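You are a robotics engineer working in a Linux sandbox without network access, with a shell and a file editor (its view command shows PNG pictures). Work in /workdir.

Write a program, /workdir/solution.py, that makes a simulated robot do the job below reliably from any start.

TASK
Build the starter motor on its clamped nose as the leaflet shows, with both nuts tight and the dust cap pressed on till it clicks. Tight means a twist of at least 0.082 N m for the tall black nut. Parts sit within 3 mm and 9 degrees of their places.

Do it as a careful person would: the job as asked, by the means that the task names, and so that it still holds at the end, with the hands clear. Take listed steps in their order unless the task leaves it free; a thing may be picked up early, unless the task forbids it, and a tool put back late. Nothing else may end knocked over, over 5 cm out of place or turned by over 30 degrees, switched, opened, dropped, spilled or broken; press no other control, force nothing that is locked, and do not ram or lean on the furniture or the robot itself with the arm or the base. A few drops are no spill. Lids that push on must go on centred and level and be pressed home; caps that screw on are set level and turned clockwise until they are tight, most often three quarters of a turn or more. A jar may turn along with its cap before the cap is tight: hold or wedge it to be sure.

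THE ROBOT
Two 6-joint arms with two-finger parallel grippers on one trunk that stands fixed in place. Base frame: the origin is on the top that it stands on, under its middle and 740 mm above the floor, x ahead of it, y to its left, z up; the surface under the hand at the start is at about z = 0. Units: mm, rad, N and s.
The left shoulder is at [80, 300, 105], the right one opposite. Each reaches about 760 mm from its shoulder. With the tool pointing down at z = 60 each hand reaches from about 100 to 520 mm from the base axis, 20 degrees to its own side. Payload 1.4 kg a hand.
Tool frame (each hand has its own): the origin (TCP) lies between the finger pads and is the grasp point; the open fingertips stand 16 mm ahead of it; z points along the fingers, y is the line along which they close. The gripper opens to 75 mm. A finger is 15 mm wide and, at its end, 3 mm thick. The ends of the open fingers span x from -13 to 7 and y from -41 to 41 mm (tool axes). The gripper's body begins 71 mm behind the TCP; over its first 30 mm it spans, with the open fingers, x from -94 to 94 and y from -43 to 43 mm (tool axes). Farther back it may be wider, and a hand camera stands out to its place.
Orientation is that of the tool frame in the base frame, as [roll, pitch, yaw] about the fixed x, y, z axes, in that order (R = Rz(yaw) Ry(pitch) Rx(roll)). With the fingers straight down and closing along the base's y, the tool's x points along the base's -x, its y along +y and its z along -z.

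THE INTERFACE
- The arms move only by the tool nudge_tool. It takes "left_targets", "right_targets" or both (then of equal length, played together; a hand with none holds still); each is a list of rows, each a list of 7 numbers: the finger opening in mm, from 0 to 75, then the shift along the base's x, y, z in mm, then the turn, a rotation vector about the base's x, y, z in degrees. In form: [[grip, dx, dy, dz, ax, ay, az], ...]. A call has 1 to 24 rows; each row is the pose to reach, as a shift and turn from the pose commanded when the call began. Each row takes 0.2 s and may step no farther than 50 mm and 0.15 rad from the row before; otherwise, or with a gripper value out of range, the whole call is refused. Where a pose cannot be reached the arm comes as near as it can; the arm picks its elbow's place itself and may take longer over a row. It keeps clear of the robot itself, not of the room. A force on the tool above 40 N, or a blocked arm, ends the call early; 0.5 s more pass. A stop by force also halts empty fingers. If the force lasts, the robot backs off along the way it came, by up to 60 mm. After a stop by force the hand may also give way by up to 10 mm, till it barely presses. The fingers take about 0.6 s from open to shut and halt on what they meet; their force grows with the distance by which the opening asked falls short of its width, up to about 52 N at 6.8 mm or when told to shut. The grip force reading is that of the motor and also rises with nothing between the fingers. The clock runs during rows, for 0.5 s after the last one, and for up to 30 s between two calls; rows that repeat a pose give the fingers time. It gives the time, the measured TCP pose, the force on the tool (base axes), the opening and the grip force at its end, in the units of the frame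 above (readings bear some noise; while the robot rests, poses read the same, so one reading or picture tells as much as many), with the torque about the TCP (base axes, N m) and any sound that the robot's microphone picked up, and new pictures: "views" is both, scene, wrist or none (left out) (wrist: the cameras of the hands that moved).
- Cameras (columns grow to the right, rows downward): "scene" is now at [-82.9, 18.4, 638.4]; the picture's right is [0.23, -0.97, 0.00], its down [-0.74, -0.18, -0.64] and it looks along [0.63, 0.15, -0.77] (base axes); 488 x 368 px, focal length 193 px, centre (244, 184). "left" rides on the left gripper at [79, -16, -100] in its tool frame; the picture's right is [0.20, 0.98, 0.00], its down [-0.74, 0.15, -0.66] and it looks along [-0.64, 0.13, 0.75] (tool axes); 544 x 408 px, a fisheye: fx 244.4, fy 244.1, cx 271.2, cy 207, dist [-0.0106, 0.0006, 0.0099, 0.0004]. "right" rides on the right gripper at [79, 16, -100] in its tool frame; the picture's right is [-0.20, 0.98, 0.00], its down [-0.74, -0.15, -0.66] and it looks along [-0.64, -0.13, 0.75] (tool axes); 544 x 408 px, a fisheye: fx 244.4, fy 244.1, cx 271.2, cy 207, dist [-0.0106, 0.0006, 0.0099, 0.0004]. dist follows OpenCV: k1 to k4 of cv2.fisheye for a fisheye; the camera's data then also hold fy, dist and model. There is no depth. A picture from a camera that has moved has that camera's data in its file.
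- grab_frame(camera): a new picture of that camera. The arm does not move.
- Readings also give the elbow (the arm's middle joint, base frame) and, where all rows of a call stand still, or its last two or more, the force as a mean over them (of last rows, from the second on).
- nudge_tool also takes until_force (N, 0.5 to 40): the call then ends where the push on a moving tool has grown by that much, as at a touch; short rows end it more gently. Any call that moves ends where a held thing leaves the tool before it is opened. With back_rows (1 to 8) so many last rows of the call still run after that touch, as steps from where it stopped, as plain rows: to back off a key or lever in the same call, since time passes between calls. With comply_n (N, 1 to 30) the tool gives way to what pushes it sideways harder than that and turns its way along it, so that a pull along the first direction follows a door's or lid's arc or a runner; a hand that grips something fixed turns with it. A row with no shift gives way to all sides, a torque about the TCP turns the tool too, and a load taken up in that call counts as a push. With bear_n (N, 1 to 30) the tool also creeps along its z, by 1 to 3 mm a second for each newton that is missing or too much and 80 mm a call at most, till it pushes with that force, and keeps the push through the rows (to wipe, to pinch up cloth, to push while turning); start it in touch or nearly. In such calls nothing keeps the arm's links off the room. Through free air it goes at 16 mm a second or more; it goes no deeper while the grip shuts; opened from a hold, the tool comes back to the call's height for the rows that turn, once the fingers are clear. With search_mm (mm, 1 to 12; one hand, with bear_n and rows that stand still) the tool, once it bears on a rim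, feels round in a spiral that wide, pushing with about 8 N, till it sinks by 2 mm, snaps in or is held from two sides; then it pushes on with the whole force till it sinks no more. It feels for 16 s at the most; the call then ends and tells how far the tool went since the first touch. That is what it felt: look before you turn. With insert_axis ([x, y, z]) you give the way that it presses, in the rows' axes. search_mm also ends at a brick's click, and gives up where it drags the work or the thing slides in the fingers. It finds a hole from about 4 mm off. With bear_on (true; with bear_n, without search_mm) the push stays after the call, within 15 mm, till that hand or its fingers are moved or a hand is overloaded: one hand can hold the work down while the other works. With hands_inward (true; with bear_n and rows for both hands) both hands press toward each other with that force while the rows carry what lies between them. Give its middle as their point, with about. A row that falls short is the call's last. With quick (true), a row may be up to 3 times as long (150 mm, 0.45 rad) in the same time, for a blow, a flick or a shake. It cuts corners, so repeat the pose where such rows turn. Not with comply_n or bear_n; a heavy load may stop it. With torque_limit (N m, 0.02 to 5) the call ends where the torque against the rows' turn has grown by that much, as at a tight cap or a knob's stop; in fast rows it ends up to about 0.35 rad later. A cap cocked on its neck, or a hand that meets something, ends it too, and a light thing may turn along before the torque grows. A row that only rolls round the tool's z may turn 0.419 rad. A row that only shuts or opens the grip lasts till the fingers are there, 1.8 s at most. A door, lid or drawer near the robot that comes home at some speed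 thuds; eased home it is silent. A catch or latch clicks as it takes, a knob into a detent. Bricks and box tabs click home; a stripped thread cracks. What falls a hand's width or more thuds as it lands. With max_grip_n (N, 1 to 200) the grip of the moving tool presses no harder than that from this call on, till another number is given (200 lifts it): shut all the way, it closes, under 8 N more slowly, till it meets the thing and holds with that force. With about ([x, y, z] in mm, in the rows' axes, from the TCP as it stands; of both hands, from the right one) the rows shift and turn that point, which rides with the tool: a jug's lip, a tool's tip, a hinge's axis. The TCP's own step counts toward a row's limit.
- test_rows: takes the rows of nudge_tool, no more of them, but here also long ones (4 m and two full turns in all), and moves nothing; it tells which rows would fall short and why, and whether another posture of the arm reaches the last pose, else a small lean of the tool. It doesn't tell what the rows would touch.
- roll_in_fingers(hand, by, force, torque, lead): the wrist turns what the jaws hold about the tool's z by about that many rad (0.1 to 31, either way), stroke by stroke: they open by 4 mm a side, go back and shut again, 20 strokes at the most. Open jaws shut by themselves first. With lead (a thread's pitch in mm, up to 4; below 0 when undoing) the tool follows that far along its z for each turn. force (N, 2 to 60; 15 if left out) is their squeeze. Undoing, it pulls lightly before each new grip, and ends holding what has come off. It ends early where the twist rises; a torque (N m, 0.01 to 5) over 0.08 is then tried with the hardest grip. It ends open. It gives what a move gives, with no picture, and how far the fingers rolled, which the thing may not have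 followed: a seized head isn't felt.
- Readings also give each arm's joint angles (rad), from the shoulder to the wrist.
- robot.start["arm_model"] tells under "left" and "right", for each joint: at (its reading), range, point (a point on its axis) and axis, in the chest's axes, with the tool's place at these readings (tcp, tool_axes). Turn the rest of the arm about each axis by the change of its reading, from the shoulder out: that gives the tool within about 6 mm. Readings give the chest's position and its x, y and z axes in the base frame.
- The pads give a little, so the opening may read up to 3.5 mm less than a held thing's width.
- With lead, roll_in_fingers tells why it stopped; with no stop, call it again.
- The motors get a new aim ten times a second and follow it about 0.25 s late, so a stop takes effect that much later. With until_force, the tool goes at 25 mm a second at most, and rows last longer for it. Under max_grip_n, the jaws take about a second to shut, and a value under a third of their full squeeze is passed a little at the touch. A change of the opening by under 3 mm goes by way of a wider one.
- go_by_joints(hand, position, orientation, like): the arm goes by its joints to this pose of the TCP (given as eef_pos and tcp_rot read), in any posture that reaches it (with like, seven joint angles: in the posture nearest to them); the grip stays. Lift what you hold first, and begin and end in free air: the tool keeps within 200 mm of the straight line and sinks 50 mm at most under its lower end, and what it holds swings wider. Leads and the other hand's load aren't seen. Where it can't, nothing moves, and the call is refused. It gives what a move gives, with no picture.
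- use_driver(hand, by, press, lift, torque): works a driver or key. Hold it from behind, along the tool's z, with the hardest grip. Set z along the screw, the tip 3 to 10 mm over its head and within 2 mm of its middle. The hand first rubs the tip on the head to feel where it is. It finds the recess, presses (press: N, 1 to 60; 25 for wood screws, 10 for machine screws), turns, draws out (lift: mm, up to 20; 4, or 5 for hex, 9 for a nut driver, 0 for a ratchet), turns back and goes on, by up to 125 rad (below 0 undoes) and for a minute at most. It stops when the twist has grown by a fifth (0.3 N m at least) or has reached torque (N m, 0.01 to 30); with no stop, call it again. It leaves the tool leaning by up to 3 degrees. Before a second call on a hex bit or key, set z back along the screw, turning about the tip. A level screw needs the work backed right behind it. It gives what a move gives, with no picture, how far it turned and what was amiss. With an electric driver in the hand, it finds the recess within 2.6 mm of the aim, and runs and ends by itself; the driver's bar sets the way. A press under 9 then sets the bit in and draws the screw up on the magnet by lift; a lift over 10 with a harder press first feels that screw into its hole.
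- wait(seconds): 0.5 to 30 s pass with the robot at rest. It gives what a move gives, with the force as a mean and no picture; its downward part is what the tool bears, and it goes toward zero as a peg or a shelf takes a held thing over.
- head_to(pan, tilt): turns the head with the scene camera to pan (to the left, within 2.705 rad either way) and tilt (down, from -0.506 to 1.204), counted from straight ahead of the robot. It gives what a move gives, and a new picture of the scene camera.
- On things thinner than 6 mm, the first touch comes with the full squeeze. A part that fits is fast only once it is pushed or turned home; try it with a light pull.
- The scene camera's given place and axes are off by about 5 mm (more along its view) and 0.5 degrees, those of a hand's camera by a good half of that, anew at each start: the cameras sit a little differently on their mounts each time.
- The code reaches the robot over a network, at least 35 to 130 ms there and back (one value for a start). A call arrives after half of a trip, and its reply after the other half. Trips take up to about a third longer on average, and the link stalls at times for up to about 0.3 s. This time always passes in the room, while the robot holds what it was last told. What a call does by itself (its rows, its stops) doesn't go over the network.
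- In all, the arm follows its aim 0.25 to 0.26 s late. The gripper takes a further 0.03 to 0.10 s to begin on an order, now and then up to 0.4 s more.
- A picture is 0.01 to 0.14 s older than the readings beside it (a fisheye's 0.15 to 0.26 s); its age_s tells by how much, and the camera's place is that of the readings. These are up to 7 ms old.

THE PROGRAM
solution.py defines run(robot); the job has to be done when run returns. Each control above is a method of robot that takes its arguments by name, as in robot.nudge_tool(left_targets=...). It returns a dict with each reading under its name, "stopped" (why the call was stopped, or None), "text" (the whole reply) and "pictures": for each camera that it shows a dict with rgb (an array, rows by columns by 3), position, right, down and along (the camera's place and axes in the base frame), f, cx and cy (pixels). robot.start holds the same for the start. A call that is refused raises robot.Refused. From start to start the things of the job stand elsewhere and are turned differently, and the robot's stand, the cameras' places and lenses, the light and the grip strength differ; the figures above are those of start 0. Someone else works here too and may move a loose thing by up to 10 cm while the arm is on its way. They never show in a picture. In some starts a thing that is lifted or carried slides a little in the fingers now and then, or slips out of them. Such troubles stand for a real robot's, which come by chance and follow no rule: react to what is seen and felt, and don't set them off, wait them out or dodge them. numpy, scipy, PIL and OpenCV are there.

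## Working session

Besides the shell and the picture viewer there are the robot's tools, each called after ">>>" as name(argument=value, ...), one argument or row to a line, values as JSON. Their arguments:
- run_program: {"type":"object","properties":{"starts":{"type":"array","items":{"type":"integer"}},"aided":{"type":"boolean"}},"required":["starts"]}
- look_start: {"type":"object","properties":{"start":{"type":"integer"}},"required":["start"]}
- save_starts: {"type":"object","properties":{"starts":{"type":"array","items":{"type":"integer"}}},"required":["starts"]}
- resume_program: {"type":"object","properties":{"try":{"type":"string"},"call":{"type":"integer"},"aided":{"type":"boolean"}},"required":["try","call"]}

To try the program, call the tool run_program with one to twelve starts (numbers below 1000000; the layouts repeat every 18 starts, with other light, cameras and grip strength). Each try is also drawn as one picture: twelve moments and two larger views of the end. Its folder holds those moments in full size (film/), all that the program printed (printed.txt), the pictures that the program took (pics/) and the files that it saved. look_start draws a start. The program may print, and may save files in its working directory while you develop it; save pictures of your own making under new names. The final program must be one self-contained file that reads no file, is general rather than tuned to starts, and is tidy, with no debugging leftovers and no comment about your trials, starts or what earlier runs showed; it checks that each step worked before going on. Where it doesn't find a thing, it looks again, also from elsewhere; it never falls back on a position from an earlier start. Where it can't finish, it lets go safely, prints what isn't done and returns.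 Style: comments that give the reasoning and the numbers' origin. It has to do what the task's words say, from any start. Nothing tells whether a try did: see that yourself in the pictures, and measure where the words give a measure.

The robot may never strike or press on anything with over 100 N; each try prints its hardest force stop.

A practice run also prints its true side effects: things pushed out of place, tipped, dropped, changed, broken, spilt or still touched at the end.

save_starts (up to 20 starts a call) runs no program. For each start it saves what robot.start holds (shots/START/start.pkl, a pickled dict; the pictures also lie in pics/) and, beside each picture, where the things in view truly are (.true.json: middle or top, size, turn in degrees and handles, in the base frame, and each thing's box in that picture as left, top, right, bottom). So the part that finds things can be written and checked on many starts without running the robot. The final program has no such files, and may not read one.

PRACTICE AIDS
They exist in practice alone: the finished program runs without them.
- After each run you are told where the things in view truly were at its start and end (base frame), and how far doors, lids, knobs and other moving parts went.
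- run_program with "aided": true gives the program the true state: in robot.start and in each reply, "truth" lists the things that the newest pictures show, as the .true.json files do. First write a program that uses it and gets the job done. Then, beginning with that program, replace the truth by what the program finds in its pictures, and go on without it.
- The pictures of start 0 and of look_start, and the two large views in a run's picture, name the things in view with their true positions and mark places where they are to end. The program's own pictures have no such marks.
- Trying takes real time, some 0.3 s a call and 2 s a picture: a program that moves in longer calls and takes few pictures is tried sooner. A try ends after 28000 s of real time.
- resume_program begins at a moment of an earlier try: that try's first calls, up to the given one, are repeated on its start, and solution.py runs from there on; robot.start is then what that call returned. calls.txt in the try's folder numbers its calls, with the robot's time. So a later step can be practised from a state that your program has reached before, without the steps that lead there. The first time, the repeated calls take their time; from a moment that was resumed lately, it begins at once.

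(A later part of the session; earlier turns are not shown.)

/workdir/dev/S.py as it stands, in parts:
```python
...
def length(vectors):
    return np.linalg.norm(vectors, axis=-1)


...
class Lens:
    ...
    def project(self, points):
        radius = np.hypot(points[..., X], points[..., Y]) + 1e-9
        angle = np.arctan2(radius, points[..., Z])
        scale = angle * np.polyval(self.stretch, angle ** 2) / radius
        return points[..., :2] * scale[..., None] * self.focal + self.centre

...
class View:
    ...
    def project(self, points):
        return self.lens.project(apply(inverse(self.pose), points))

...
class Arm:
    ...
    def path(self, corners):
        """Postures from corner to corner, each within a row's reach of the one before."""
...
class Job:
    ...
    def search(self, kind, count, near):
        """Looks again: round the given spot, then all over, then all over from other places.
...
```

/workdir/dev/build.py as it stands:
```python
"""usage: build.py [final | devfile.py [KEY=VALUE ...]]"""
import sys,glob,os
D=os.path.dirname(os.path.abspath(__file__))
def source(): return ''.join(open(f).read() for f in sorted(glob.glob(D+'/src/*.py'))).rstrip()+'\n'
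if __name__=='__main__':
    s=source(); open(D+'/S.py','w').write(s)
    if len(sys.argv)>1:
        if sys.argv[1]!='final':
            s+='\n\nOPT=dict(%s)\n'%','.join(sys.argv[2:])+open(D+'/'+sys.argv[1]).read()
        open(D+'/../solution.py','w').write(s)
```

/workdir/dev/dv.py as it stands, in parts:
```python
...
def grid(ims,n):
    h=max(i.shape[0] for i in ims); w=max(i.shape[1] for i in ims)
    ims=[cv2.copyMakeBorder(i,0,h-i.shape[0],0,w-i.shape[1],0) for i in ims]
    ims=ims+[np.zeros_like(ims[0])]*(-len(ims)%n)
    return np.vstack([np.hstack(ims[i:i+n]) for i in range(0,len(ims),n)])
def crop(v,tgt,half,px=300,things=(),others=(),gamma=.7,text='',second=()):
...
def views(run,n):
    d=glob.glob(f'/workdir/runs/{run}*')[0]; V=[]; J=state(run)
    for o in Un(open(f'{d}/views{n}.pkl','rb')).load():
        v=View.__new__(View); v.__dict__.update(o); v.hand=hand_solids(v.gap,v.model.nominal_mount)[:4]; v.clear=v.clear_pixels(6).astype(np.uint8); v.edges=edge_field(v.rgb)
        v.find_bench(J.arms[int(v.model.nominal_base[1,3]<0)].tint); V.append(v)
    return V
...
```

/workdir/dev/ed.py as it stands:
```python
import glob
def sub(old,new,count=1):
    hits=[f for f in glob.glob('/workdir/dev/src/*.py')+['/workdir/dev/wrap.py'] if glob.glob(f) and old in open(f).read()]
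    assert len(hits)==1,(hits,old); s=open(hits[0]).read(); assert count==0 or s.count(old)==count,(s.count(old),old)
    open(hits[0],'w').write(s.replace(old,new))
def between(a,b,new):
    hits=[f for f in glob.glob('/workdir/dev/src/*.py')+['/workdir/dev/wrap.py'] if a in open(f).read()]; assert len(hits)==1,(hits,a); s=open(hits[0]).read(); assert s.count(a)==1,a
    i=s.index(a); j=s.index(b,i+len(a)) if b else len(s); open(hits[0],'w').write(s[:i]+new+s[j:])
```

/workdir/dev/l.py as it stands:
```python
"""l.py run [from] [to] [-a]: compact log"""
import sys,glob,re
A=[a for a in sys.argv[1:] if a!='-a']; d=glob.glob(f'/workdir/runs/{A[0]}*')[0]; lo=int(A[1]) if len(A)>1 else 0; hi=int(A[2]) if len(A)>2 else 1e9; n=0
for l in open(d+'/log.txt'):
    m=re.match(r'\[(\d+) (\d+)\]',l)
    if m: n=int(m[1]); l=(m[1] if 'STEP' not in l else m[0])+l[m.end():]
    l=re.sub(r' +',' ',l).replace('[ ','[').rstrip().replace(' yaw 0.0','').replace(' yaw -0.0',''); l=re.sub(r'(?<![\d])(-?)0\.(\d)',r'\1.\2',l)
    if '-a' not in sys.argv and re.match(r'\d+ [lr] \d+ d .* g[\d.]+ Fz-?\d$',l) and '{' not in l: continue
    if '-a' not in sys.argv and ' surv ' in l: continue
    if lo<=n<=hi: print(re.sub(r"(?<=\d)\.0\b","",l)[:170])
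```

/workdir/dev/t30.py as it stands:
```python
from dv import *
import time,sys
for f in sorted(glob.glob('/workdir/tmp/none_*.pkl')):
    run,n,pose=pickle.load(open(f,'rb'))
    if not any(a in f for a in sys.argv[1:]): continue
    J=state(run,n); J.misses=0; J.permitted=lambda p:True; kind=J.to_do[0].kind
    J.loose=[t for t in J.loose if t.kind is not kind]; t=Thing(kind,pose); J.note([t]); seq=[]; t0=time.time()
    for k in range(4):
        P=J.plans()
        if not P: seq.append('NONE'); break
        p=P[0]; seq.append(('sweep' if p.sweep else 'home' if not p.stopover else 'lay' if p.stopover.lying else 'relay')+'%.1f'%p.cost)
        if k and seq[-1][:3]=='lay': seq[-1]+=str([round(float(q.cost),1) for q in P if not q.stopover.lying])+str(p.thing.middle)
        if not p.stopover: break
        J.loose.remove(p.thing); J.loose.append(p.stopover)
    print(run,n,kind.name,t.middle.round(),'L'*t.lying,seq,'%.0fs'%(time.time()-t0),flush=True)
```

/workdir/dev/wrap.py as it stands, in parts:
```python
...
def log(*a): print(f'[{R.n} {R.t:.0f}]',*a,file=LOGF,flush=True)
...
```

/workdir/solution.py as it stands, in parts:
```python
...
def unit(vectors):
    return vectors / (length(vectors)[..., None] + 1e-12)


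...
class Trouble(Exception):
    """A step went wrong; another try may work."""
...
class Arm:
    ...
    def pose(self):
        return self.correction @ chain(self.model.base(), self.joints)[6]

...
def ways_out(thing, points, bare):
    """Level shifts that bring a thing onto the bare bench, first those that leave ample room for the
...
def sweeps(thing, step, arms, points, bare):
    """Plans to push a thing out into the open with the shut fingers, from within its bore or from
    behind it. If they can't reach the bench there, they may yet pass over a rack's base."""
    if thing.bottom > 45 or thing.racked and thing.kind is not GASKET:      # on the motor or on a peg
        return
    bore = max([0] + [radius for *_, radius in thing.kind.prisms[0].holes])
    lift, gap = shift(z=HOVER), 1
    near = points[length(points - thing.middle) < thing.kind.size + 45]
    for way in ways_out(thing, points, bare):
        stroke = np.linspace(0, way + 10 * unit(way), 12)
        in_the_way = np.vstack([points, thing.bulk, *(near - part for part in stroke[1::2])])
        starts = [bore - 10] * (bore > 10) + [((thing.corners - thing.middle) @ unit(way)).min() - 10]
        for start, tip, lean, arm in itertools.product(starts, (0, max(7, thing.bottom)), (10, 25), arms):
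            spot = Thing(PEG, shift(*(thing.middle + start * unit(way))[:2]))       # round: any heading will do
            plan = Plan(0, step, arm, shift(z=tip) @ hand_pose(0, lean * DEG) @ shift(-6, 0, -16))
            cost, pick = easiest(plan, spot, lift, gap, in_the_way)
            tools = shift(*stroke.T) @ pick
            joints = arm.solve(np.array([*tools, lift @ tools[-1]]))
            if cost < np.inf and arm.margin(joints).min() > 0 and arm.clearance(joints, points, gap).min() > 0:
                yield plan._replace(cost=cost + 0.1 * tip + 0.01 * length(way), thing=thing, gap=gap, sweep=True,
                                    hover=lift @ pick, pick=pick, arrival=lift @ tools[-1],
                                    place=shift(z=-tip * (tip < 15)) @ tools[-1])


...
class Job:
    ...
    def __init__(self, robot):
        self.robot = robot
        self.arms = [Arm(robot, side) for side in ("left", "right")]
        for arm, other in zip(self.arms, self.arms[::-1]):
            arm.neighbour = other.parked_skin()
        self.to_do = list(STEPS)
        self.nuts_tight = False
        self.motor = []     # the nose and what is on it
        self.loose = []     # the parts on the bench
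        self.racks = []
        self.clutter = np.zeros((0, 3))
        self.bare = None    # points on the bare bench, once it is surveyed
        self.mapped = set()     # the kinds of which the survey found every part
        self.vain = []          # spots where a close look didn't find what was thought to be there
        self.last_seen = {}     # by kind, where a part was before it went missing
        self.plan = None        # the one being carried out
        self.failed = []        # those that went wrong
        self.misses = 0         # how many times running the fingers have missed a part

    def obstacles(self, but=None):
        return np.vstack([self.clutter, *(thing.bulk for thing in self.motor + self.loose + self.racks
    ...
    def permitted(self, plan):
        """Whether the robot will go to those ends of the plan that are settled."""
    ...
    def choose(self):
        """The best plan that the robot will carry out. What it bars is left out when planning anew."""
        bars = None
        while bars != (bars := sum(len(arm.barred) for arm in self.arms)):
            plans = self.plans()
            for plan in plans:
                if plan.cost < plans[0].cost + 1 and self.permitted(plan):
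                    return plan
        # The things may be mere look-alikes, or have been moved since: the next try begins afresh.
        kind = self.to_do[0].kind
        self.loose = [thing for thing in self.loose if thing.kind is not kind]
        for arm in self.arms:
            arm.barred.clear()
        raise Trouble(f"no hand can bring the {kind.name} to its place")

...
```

```bash
cd /workdir/dev; export OMP_NUM_THREADS=1; pkill -f t29.py; python build.py final; for r in ../runs/055*; do echo $(basename $r) $(grep -o "cpu [0-9]*" $r/log.txt | tail -1) $(stat -c %y $r/log.txt | cut -c12-19); done; for a in "242 490 1020" "247 700 1000" "245 84 470" "254 84 520"; do set -- $a; echo == $1; python l.py 055_start$1 $2 $3 2>/dev/null | grep -E "STEP|plan|DROP|find|PRINT" | cut -c1-130 | head -16; done
```

```text
055_start240 cpu 213 13:51:03
055_start241 cpu 319 14:32:23
055_start242 cpu 246 13:35:39
055_start243 cpu 293 14:24:34
055_start245 cpu 4543 15:25:35
055_start247 cpu 157 13:32:51
055_start249 cpu 156 13:50:10
055_start250 cpu 292 14:28:30
055_start252 cpu 291 13:53:25
055_start254 cpu 6170 16:14:48
== 242
508 plan 5 left cost 4.8 lean 51 RELAY [267 171 7.4]
522 PRINT Trying again: the fingers missed the carbon brush
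[522 648] STEP 7 carbon brush cpu 181
540 plan 5 left cost 5.3 lean 51 RELAY [267 171 7.4]
553 PRINT Trying again: the fingers missed the carbon brush
[553 679] STEP 7 carbon brush cpu 188
568 plan 5 left cost 5.6 lean 51 RELAY [267 171 7.4]
[588 721] STEP 7 carbon brush cpu 196
590 plan 6 left cost 2.4 lean 32
[615 751] STEP 8 carbon brush cpu 199
621 plan 5 left cost 8 lean 20 RELAY [273 225 5.9] skew
[641 786] STEP 8 carbon brush cpu 204
656 plan 5 left cost 4.3 lean 51 RELAY [267 171 7.4]
[678 824] STEP 8 carbon brush cpu 208
680 plan 5 left cost 2.5 lean 32
[703 850] STEP 9 red thrust washer cpu 210
== 247
[706 803] STEP 10 alloy end cover cpu 126
710 plan 10 right cost .6 lean 25
723 DROP [436.5 -105.3 68.7]
725 PRINT Trying again: test drop
[725 828] STEP 10 alloy end cover cpu 130
753 find alloy end cover 7
816 find alloy end cover 26
842 find alloy end cover 7
905 find alloy end cover 26
933 find alloy end cover 7
995 find alloy end cover 26
995 PRINT Stopped, because the alloy end cover is nowhere to be seen. Not done: alloy end cover, small blue bearing, steel stud wa
== 245
[84 88] STEP 0 large black bearing cpu 43
91 plan 0 left cost 1.1 lean 13
102 DROP [160.9 135.4 114]
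104 PRINT Trying again: test drop
[104 140] STEP 0 large black bearing cpu 46
129 find large black bearing 7 [167 125 13]L
145 plan 0 right cost .5 lean 10 SWEEP [189.8 138 16.8] [155.2 118 16.8]
[156 207] STEP 0 large black bearing cpu 57
184 find large black bearing 7 [162 122 13]L
201 plan 0 right cost .5 lean 10 SWEEP [184.4 135.3 16.8] [149.7 115.3 16.8]
[213 281] STEP 0 large black bearing cpu 69
239 find large black bearing 7 [43 11 13]L
460 PRINT Trying again: no hand can bring the large black bearing to its place
[460 318] STEP 0 large black bearing cpu 1262
== 254
[84 83] STEP 0 large black bearing cpu 59
98 plan 0 left cost 1.5 lean 25 RELAY [243 9 5]
110 DROP [368.1 206.1 196.4]
112 PRINT Trying again: test drop
[112 140] STEP 0 large black bearing cpu 66
134 find large black bearing 7
195 find large black bearing 26 [48 7 13]L
516 PRINT Trying again: no hand can bring the large black bearing to its place
[516 248] STEP 0 large black bearing cpu 862
```

```bash
cd /workdir/dev; export OMP_NUM_THREADS=1; python - <<'E'
import cv2,glob,numpy as np,os,re
ims=[]
for run in ('055_start241','055_start243','055_start250'):
    L=open(f'/workdir/runs/{run}/log.txt').read(); blk=[b for b in L.split('STEP') if 'cap' in b.split('\n')[0] and "won't" in b][0]
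    for tag in ('like','peck'):
        n=int(re.search(r'\[(\d+) \d+\]\s+'+tag,blk)[1]); f=glob.glob(f'/workdir/runs/{run}/dbg/{n:04d}*.png')
        if f: ims.append(cv2.resize(cv2.imread(f[0]),(200,200)))
if os.path.exists('/workdir/tmp/a.png'): os.remove('/workdir/tmp/a.png')
cv2.imwrite('/workdir/tmp/a.png',np.hstack(ims))
E
```

```text
(no output)
```

View /workdir/tmp/a.png

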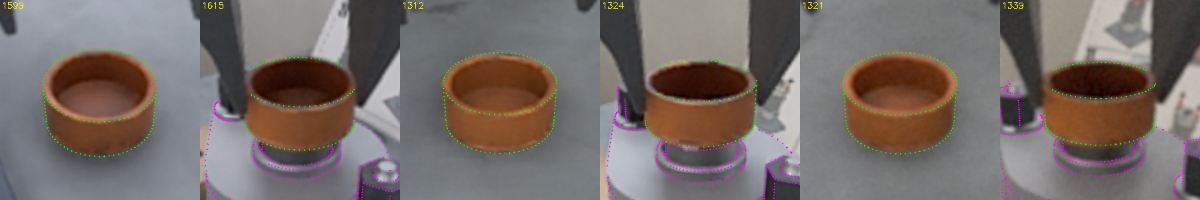

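```bash
cd /workdir/dev; export OMP_NUM_THREADS=1; cat > t27.py <<'E'
from dv import *
ims=[]
for run,n,p in (('055_start247',753,(441,-99,14)),('055_start242',None,(166,-39,14))):
    ns=sorted(int(f.split('views')[1][:-4]) for f in glob.glob(f'/workdir/runs/{run}/views*.pkl')); n=n or ns[-1]
    V=views(run,n); C=sorted(V,key=lambda v:length(v.project(np.array([p]))[0]-(272,170)))[:2]
    ims+=[crop(v,p,70,300) for v in C]
cv2.imwrite('/workdir/tmp/a.png',grid(ims,4))
E
rm -f ../tmp/a.png; timeout 100 python t27.py; cat src/f_find.py | sed -n 1,118p; sed -n 1,31p src/c_parts.py; sed -n 72,112p src/c_parts.py
```

```text
# ---------------------------------------------------------------------------------------------
# Finding the parts, and whatever else stands on the bench
# ---------------------------------------------------------------------------------------------
# A likeness is about the share of a part's outline that lies on clear edges: a half where it shows
# well, a fifth where it is far off or half hidden. By chance it is mostly under 0.15, but a similar
# thing may get more, so whatever is found is looked at again from close by before it is touched.
LIKELY, FOUND, CERTAIN = 0.15, 0.2, 0.45


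def footprints(things, cell, margin):
    """The map's cells that the things cover."""
    mask = np.zeros(map_grid(cell).shape[:2], np.uint8)
    for thing in things:
        cells = (thing.corners[:, :2] - MAP_LOW) / cell
        cv2.fillConvexPoly(mask, cv2.convexHull(cells[:, ::-1].astype(np.int32)), 1)
    return grown(mask, int(np.ceil(margin / cell)))


def support(spot, things):
    """The height of what a part at this spot rests on: the nose's foot, the holder or the bench."""
    tops = [thing.kind.prisms[0].top for thing in things
            if thing.kind in (NOSE, HOLDER) and thing.distance([*spot[:2], 1]) < 0]
    return max(tops, default=0)


def paint_share(thing, views, others, glow=0.0):
    """How much of the thing shows its telling colour, at points a little inside its outline."""
    kind = thing.kind
    inner = apply(thing.pose, 0.75 * kind.skin[::1 + len(kind.skin) // 150] + 0.25 * kind.mark)
    shown = [kind.painted(sample(np.float32(view.tones), view.project(inner)[None]), glow)
             [0, in_sight(view, inner, others)] for view in views]
    shown = np.concatenate(shown)
    return shown.sum() / (len(shown) + 1)


def clear_views(thing, views, others):
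    """The four nearest views in which little of the thing is hidden."""
    kind = thing.kind
    probes = apply(thing.pose, (kind.skin[::1 + len(kind.skin) // 12] + kind.mark) / 2)
    nearest = sorted(views, key=lambda view: length(view.eye - thing.middle))
    return list(itertools.islice((view for view in nearest if in_sight(view, probes, others).mean() > 0.7), 4))


def likeness(thing, views, others):
    """Settles the thing on the pictures and tells how well outline and colour agree with them."""
    kind = thing.kind
    settle(thing, views, 1 + kind.size / 2.7, others, any_turn=True)
    return score([thing], views, others) / kind.clarity * min(1, paint_share(thing, views, others) / kind.share) ** 2


def prop_up(thing, views, others):
    """Tilts a wide part that has dropped, if it clearly fits better with one side up on something."""
    views = clear_views(Thing(thing.kind, shift(z=12) @ thing.pose), views, others)
    best = score([thing], views, others) + 0.1
    level = shift(z=support(thing.middle, others) - thing.pose[Z, 3]) @ thing.pose
    for tilt in disc(0.3, 0.2):
        rise = length(tilt) * thing.kind.radius * 0.7
        trial = Thing(thing.kind, about(level[:3, 3], from_vector([0, 0, rise, *tilt])) @ level)
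        for _ in range(3):
            trial.pose = fit([trial], views, trial.middle, np.diag([3, 3, 3, 0.2, 0.2, 0.2]),
                             windows=(5, 4, 3, 2, 1.5)) @ trial.pose
        merit = score([trial], views, others)
        if merit > best:
            best, thing.pose = merit, trial.pose


def shows(thing, view, others):
    """Whether a close view bears the thing out. From so low down, bare metal has no colour of its
    own, and beside the motor's copper and brass all else looks warmer."""
    kind = thing.kind
    return score([thing], [view], others) > FOUND * kind.clarity and (
        kind in BARE_METAL or paint_share(thing, [view], others, glow=0.12) > 0.13)


def colour_spots(kind, views, z, allowed):
    """Where the views agree on a patch of the part's colour and size at this height, best first."""
    cell = 2 if kind.radius < 15 else 6
    votes, weights = 0, 0.05
    for view in views:
        pixels, grain = view.ground_pixels(cell, z)
        weight = sample(view.clear, pixels, cv2.INTER_NEAREST) / grain ** 2
        votes = votes + weight * sample(np.float32(kind.painted(view.tones)), pixels)
        weights = weights + weight
    radius = np.sqrt(ConvexHull(kind.hull[:, :2]).volume / np.pi) / cell
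    line = np.arange(-int(1.6 * radius), int(1.6 * radius) + 1)
    out = np.hypot(line, line[:, None]) / radius
    inside, around = out <= 1, (out > 1.15) & (out < 1.6)
    patch = cv2.filter2D(votes / weights, -1, inside / inside.sum() - around / around.sum()) * allowed
    peaks = np.argwhere((patch == cv2.dilate(patch, np.uint8(inside))) & (patch > 0.25 * kind.share))
    return MAP_LOW + (peaks[np.argsort(-patch[tuple(peaks.T)])] + 0.5) * cell


def find(kind, count, views, known, strangers=(), dropped=False):
    """Up to so many parts of a kind that aren't among the known things, of which the nose is first.

    It takes a clearer likeness at the points given as strangers, which lie on other things, and
    far from the nose: its own parts are laid out round it, those of the other kit farther off."""
    cell = 2 if kind.radius < 15 else 6
    taken = footprints([thing for thing in known if thing.kind.paint and thing.kind not in (NOSE, HOLDER)], cell, 2)
    mounts = (abs(abs(map_grid(cell)[..., :2]) - SHOULDER[:2]) < (60, 110)).all(2)      # with their bolts
    allowed = ~taken & ~mounts & (length(map_grid(cell) - known[0].middle) < 600 if known else True)
    found = {}
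    for rest in kind.rests(dropped):
        for spot in colour_spots(kind, views, apply(rest, kind.mark)[Z], allowed)[:count + 11]:
            thing = Thing(kind, shift(*spot, support(spot, known)) @ rest)
            others = [other for other in known if length(other.middle - thing.middle) < 3 * other.kind.size]
            clear = clear_views(thing, views, others)
            merit = likeness(thing, clear, others) if clear else 0
            merit -= 0.2 * (length(np.reshape(strangers, (-1, 3))[:, :2] - spot) < 10).any()
            merit -= 0.12 * bool(known and length(spot - known[0].middle[:2]) > 430)
            rivals = [other for other in found if length(other.middle - thing.middle) < 1.3 * kind.size]
            if merit > max([LIKELY] + [found[other] for other in rivals]):
                found = {thing: merit, **{other: found[other] for other in found if other not in rivals}}
            if sum(merit > CERTAIN for merit in found.values()) >= count:
                return sorted(found, key=found.get)[-count:]
    return sorted(found, key=found.get)[-count:]


# ---------------------------------------------------------------------------------------------
# The parts. Sizes and colours were measured in close pictures. Each stands on z = 0 the way up
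# that it goes in.
# ---------------------------------------------------------------------------------------------
class Kind:
    """What a part looks like.

    paint:    the ranges of lightness, warmth and greenness (see TONES) of its telling colours
    share:    how much of the part shows that colour, at the least
    clarity:  how clear its outline is; polished round sides mirror the bench and fade into it
    level:    the height at which the colour lies, if not half way up
    symmetry: how often it repeats round its axis; 0 if it is round
    rack:     what it is laid out on, and how high"""

    def __init__(self, name, prisms, paint=None, share=0.65, clarity=1.0, level=None, symmetry=0, rack=None):
        self.name, self.prisms, self.symmetry, self.rack = name, prisms, symmetry, rack
        self.paint, self.share, self.clarity = paint, share, clarity
        corners = np.vstack([prism.corners for prism in prisms])
        self.hull = corners[ConvexHull(corners).vertices]
        self.height = corners[:, Z].max()
        self.radius = length(corners[:, :2]).max()
        self.middle = np.array([0, 0, self.height / 2])
        self.mark = self.middle if level is None else np.array([0, 0, level])
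        self.size = length(corners - self.middle).max()
        self.skin = np.vstack([prism.skin() for prism in prisms])
        self.bulk = np.vstack([self.skin, *(prism.lid() for prism in prisms if prism.bottom < 4)])

    def painted(self, tones, glow=0.0):
        return np.any([cv2.inRange(np.float32(tones), low, high + (0, glow, 0))
                       for low, high in np.reshape(self.paint, (-1, 3, 2)).swapaxes(1, 2)], 0)

             [(-1.9, -0.3), (0.075, 0.26), (-0.08, 0)], share=0.45, symmetry=2)
RED_WASHER = Kind("red thrust washer", [Prism(8.9, 0, 2, [4.25])],
                  [(-0.9, 0.3), (0.35, 1), (-0.5, -0.17)], rack=(PEG, 14))
COVER = Kind("alloy end cover", [Prism(28.5, 0, 19, [4.7]), Prism(flange(28.5, 9), 19, 23, [4.7, *at_studs(3.3)]),
                                 Prism(13.5, 23, 26.5, [11.6])],
             [(0.08, 0.9), (0, 0.11), (-0.03, 0.01)], level=23, symmetry=2)
SMALL_BEARING = Kind("small blue bearing", [Prism(10.85, 0.2, 8.9, [4.3], [6.2, 8.65])],
                     [(-0.6, 0.5), (-0.9, -0.1), (-0.16, -0.03)], share=0.4, level=9)
WASHER = Kind("steel stud washer", [Prism(8.35, 0, 2, [3.5])],       # over wood it looks warmer
              [[(-0.1, 1), (0.04, 0.25), (-0.03, 0.02)], [(0.05, 1), (0.003, 0.04), (-0.03, 0.002)]],
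              share=0.45, clarity=0.8, rack=(PEG, 14))
NUT = Kind("tall black nut", [Prism(HEXAGON, 0, 11, [3.15])],
           [(-3, -0.5), (-0.16, 0.06), (-0.07, 0.04)], share=0.45, symmetry=6)
CAP = Kind("orange dust cap", [Prism(16.4, 0, 13.5)], [(-1.6, 0.3), (0.95, 2.6), (-0.14, 0.25)])
BARE_METAL = (LARGE_BEARING, COVER, WASHER)


class Thing:
    """A part or a rack in its pose."""

    def __init__(self, kind, pose):
        self.kind, self.pose = kind, pose

    @property
    def middle(self):
        return apply(self.pose, self.kind.middle)

    @property
    def lying(self):
        return bool(tilt_of(self.pose) > 0.8)

    @property
    def askew(self):
        return bool(0.04 < tilt_of(self.pose) <= 0.8)

    @property
    def fallen(self):
        """Whether it lies on its side, or is neither on its rack nor up on the motor."""
        return self.lying or bool(self.kind.rack and not self.racked and self.bottom < 45)

    @property
```

View /workdir/tmp/a.png

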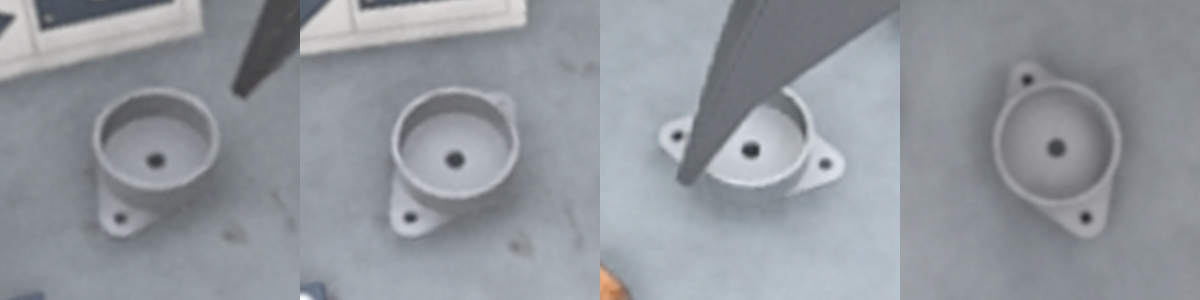

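```bash
cd /workdir/dev; export OMP_NUM_THREADS=1; python - <<'E'
import glob,re,os
R=[]
for d in sorted(glob.glob('/workdir/runs/0[4-9]*')):
    if not os.path.exists(d+'/log.txt'): continue
    B=open(d+'/log.txt').read().split('STEP')[1:]
    for blk,nx in zip(B,B[1:]):
        if ' plan ' in blk: R.append((blk[:blk.index(' plan ')].count('BARRED'),'SWEEP' in blk,os.path.basename(d),int(re.search(r'cpu (\d+)',nx)[1])-int(re.search(r'cpu (\d+)',blk)[1])))
print(sorted(R)[::-1][:10]); print(sorted(r for r in R if r[1])[::-1][:6])
E
cat > e1.py <<'E'
from ed import *
sub('''    for way in ways_out(thing, points, bare):
        stroke''','''    ways = list(ways_out(thing, points, bare))
    if thing.lying and not thing.kind.symmetry:     # pushed across its axis, it would roll away
        ways.sort(key=lambda way: abs(unit(way) @ thing.pose[:3, Z]) < 0.9)
    for way in ways[:40]:
        stroke''')
between('''        bars = None
        while bars''','''        # The things may be mere''','''        for _ in range(8):
            bars, plans = sum(len(arm.barred) for arm in self.arms), self.plans()
            for plan in plans:
                if plan.cost < plans[0].cost + 1 and self.permitted(plan):
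                    self.dead_ends = 0
                    return plan
            if bars == sum(len(arm.barred) for arm in self.arms):
                break
''')
sub('''        raise Trouble(f"no hand can bring''','''        self.dead_ends += 1
        raise (Trouble if self.dead_ends < 5 else GiveUp)(f"no hand can bring''')
sub('''have missed a part
''','''have missed a part
        self.dead_ends = 0      # and how many times running no plan was found
''')
E
python e1.py; python build.py final; python t30.py 177_612 213_596 | cut -c1-200; cd ..; python -c "import solution"; awk 'length>120' solution.py | head; grep -n "pickle\|open(\|log(" solution.py | head; wc -l solution.py
```

```text
[(81, False, '047_start186', 8), (73, False, '051_start204', 7), (52, False, '055_start240', 8), (47, False, '047_start181', 11), (43, False, '051_start212', 8), (43, False, '050_start181', 12), (39, False, '052_start230', 9), (37, False, '050_start194', 7), (32, False, '052_start229', 6), (31, False, '052_start210', 7)]
[(3, True, '055_start245', 11), (2, True, '055_start245', 12), (2, True, '055_start245', 8), (2, True, '055_start245', 6), (1, True, '052_start210', 24), (0, True, '055_start250', 18)]
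041_start177 612 tall black nut [ 390.0 -164.0    7.0] L ['lay5.4', 'relay3.8', 'home0.4'] 7s
052_start213 596 tall black nut [ 302.0 -177.0    7.0] L ['lay5.2', 'relay3.4', 'home0.4'] 11s
586:        return cv2.transform(np.log(blur(self.rgb, 0.8) + 4), TONES)
2284 solution.py
```

```bash
cd /workdir/dev; export OMP_NUM_THREADS=1; cat > e1.py <<'E'
from ed import *
sub('''        for _ in range(8):
            bars, plans''','''        for _ in range(15):
            bars, plans''')
E
python e1.py; python build.py final; cp ../solution.py ../tmp/final_A.py; cp -r src ../tmp/src_A; pgrep -fa python | head -3
```

```text
(no output)
```

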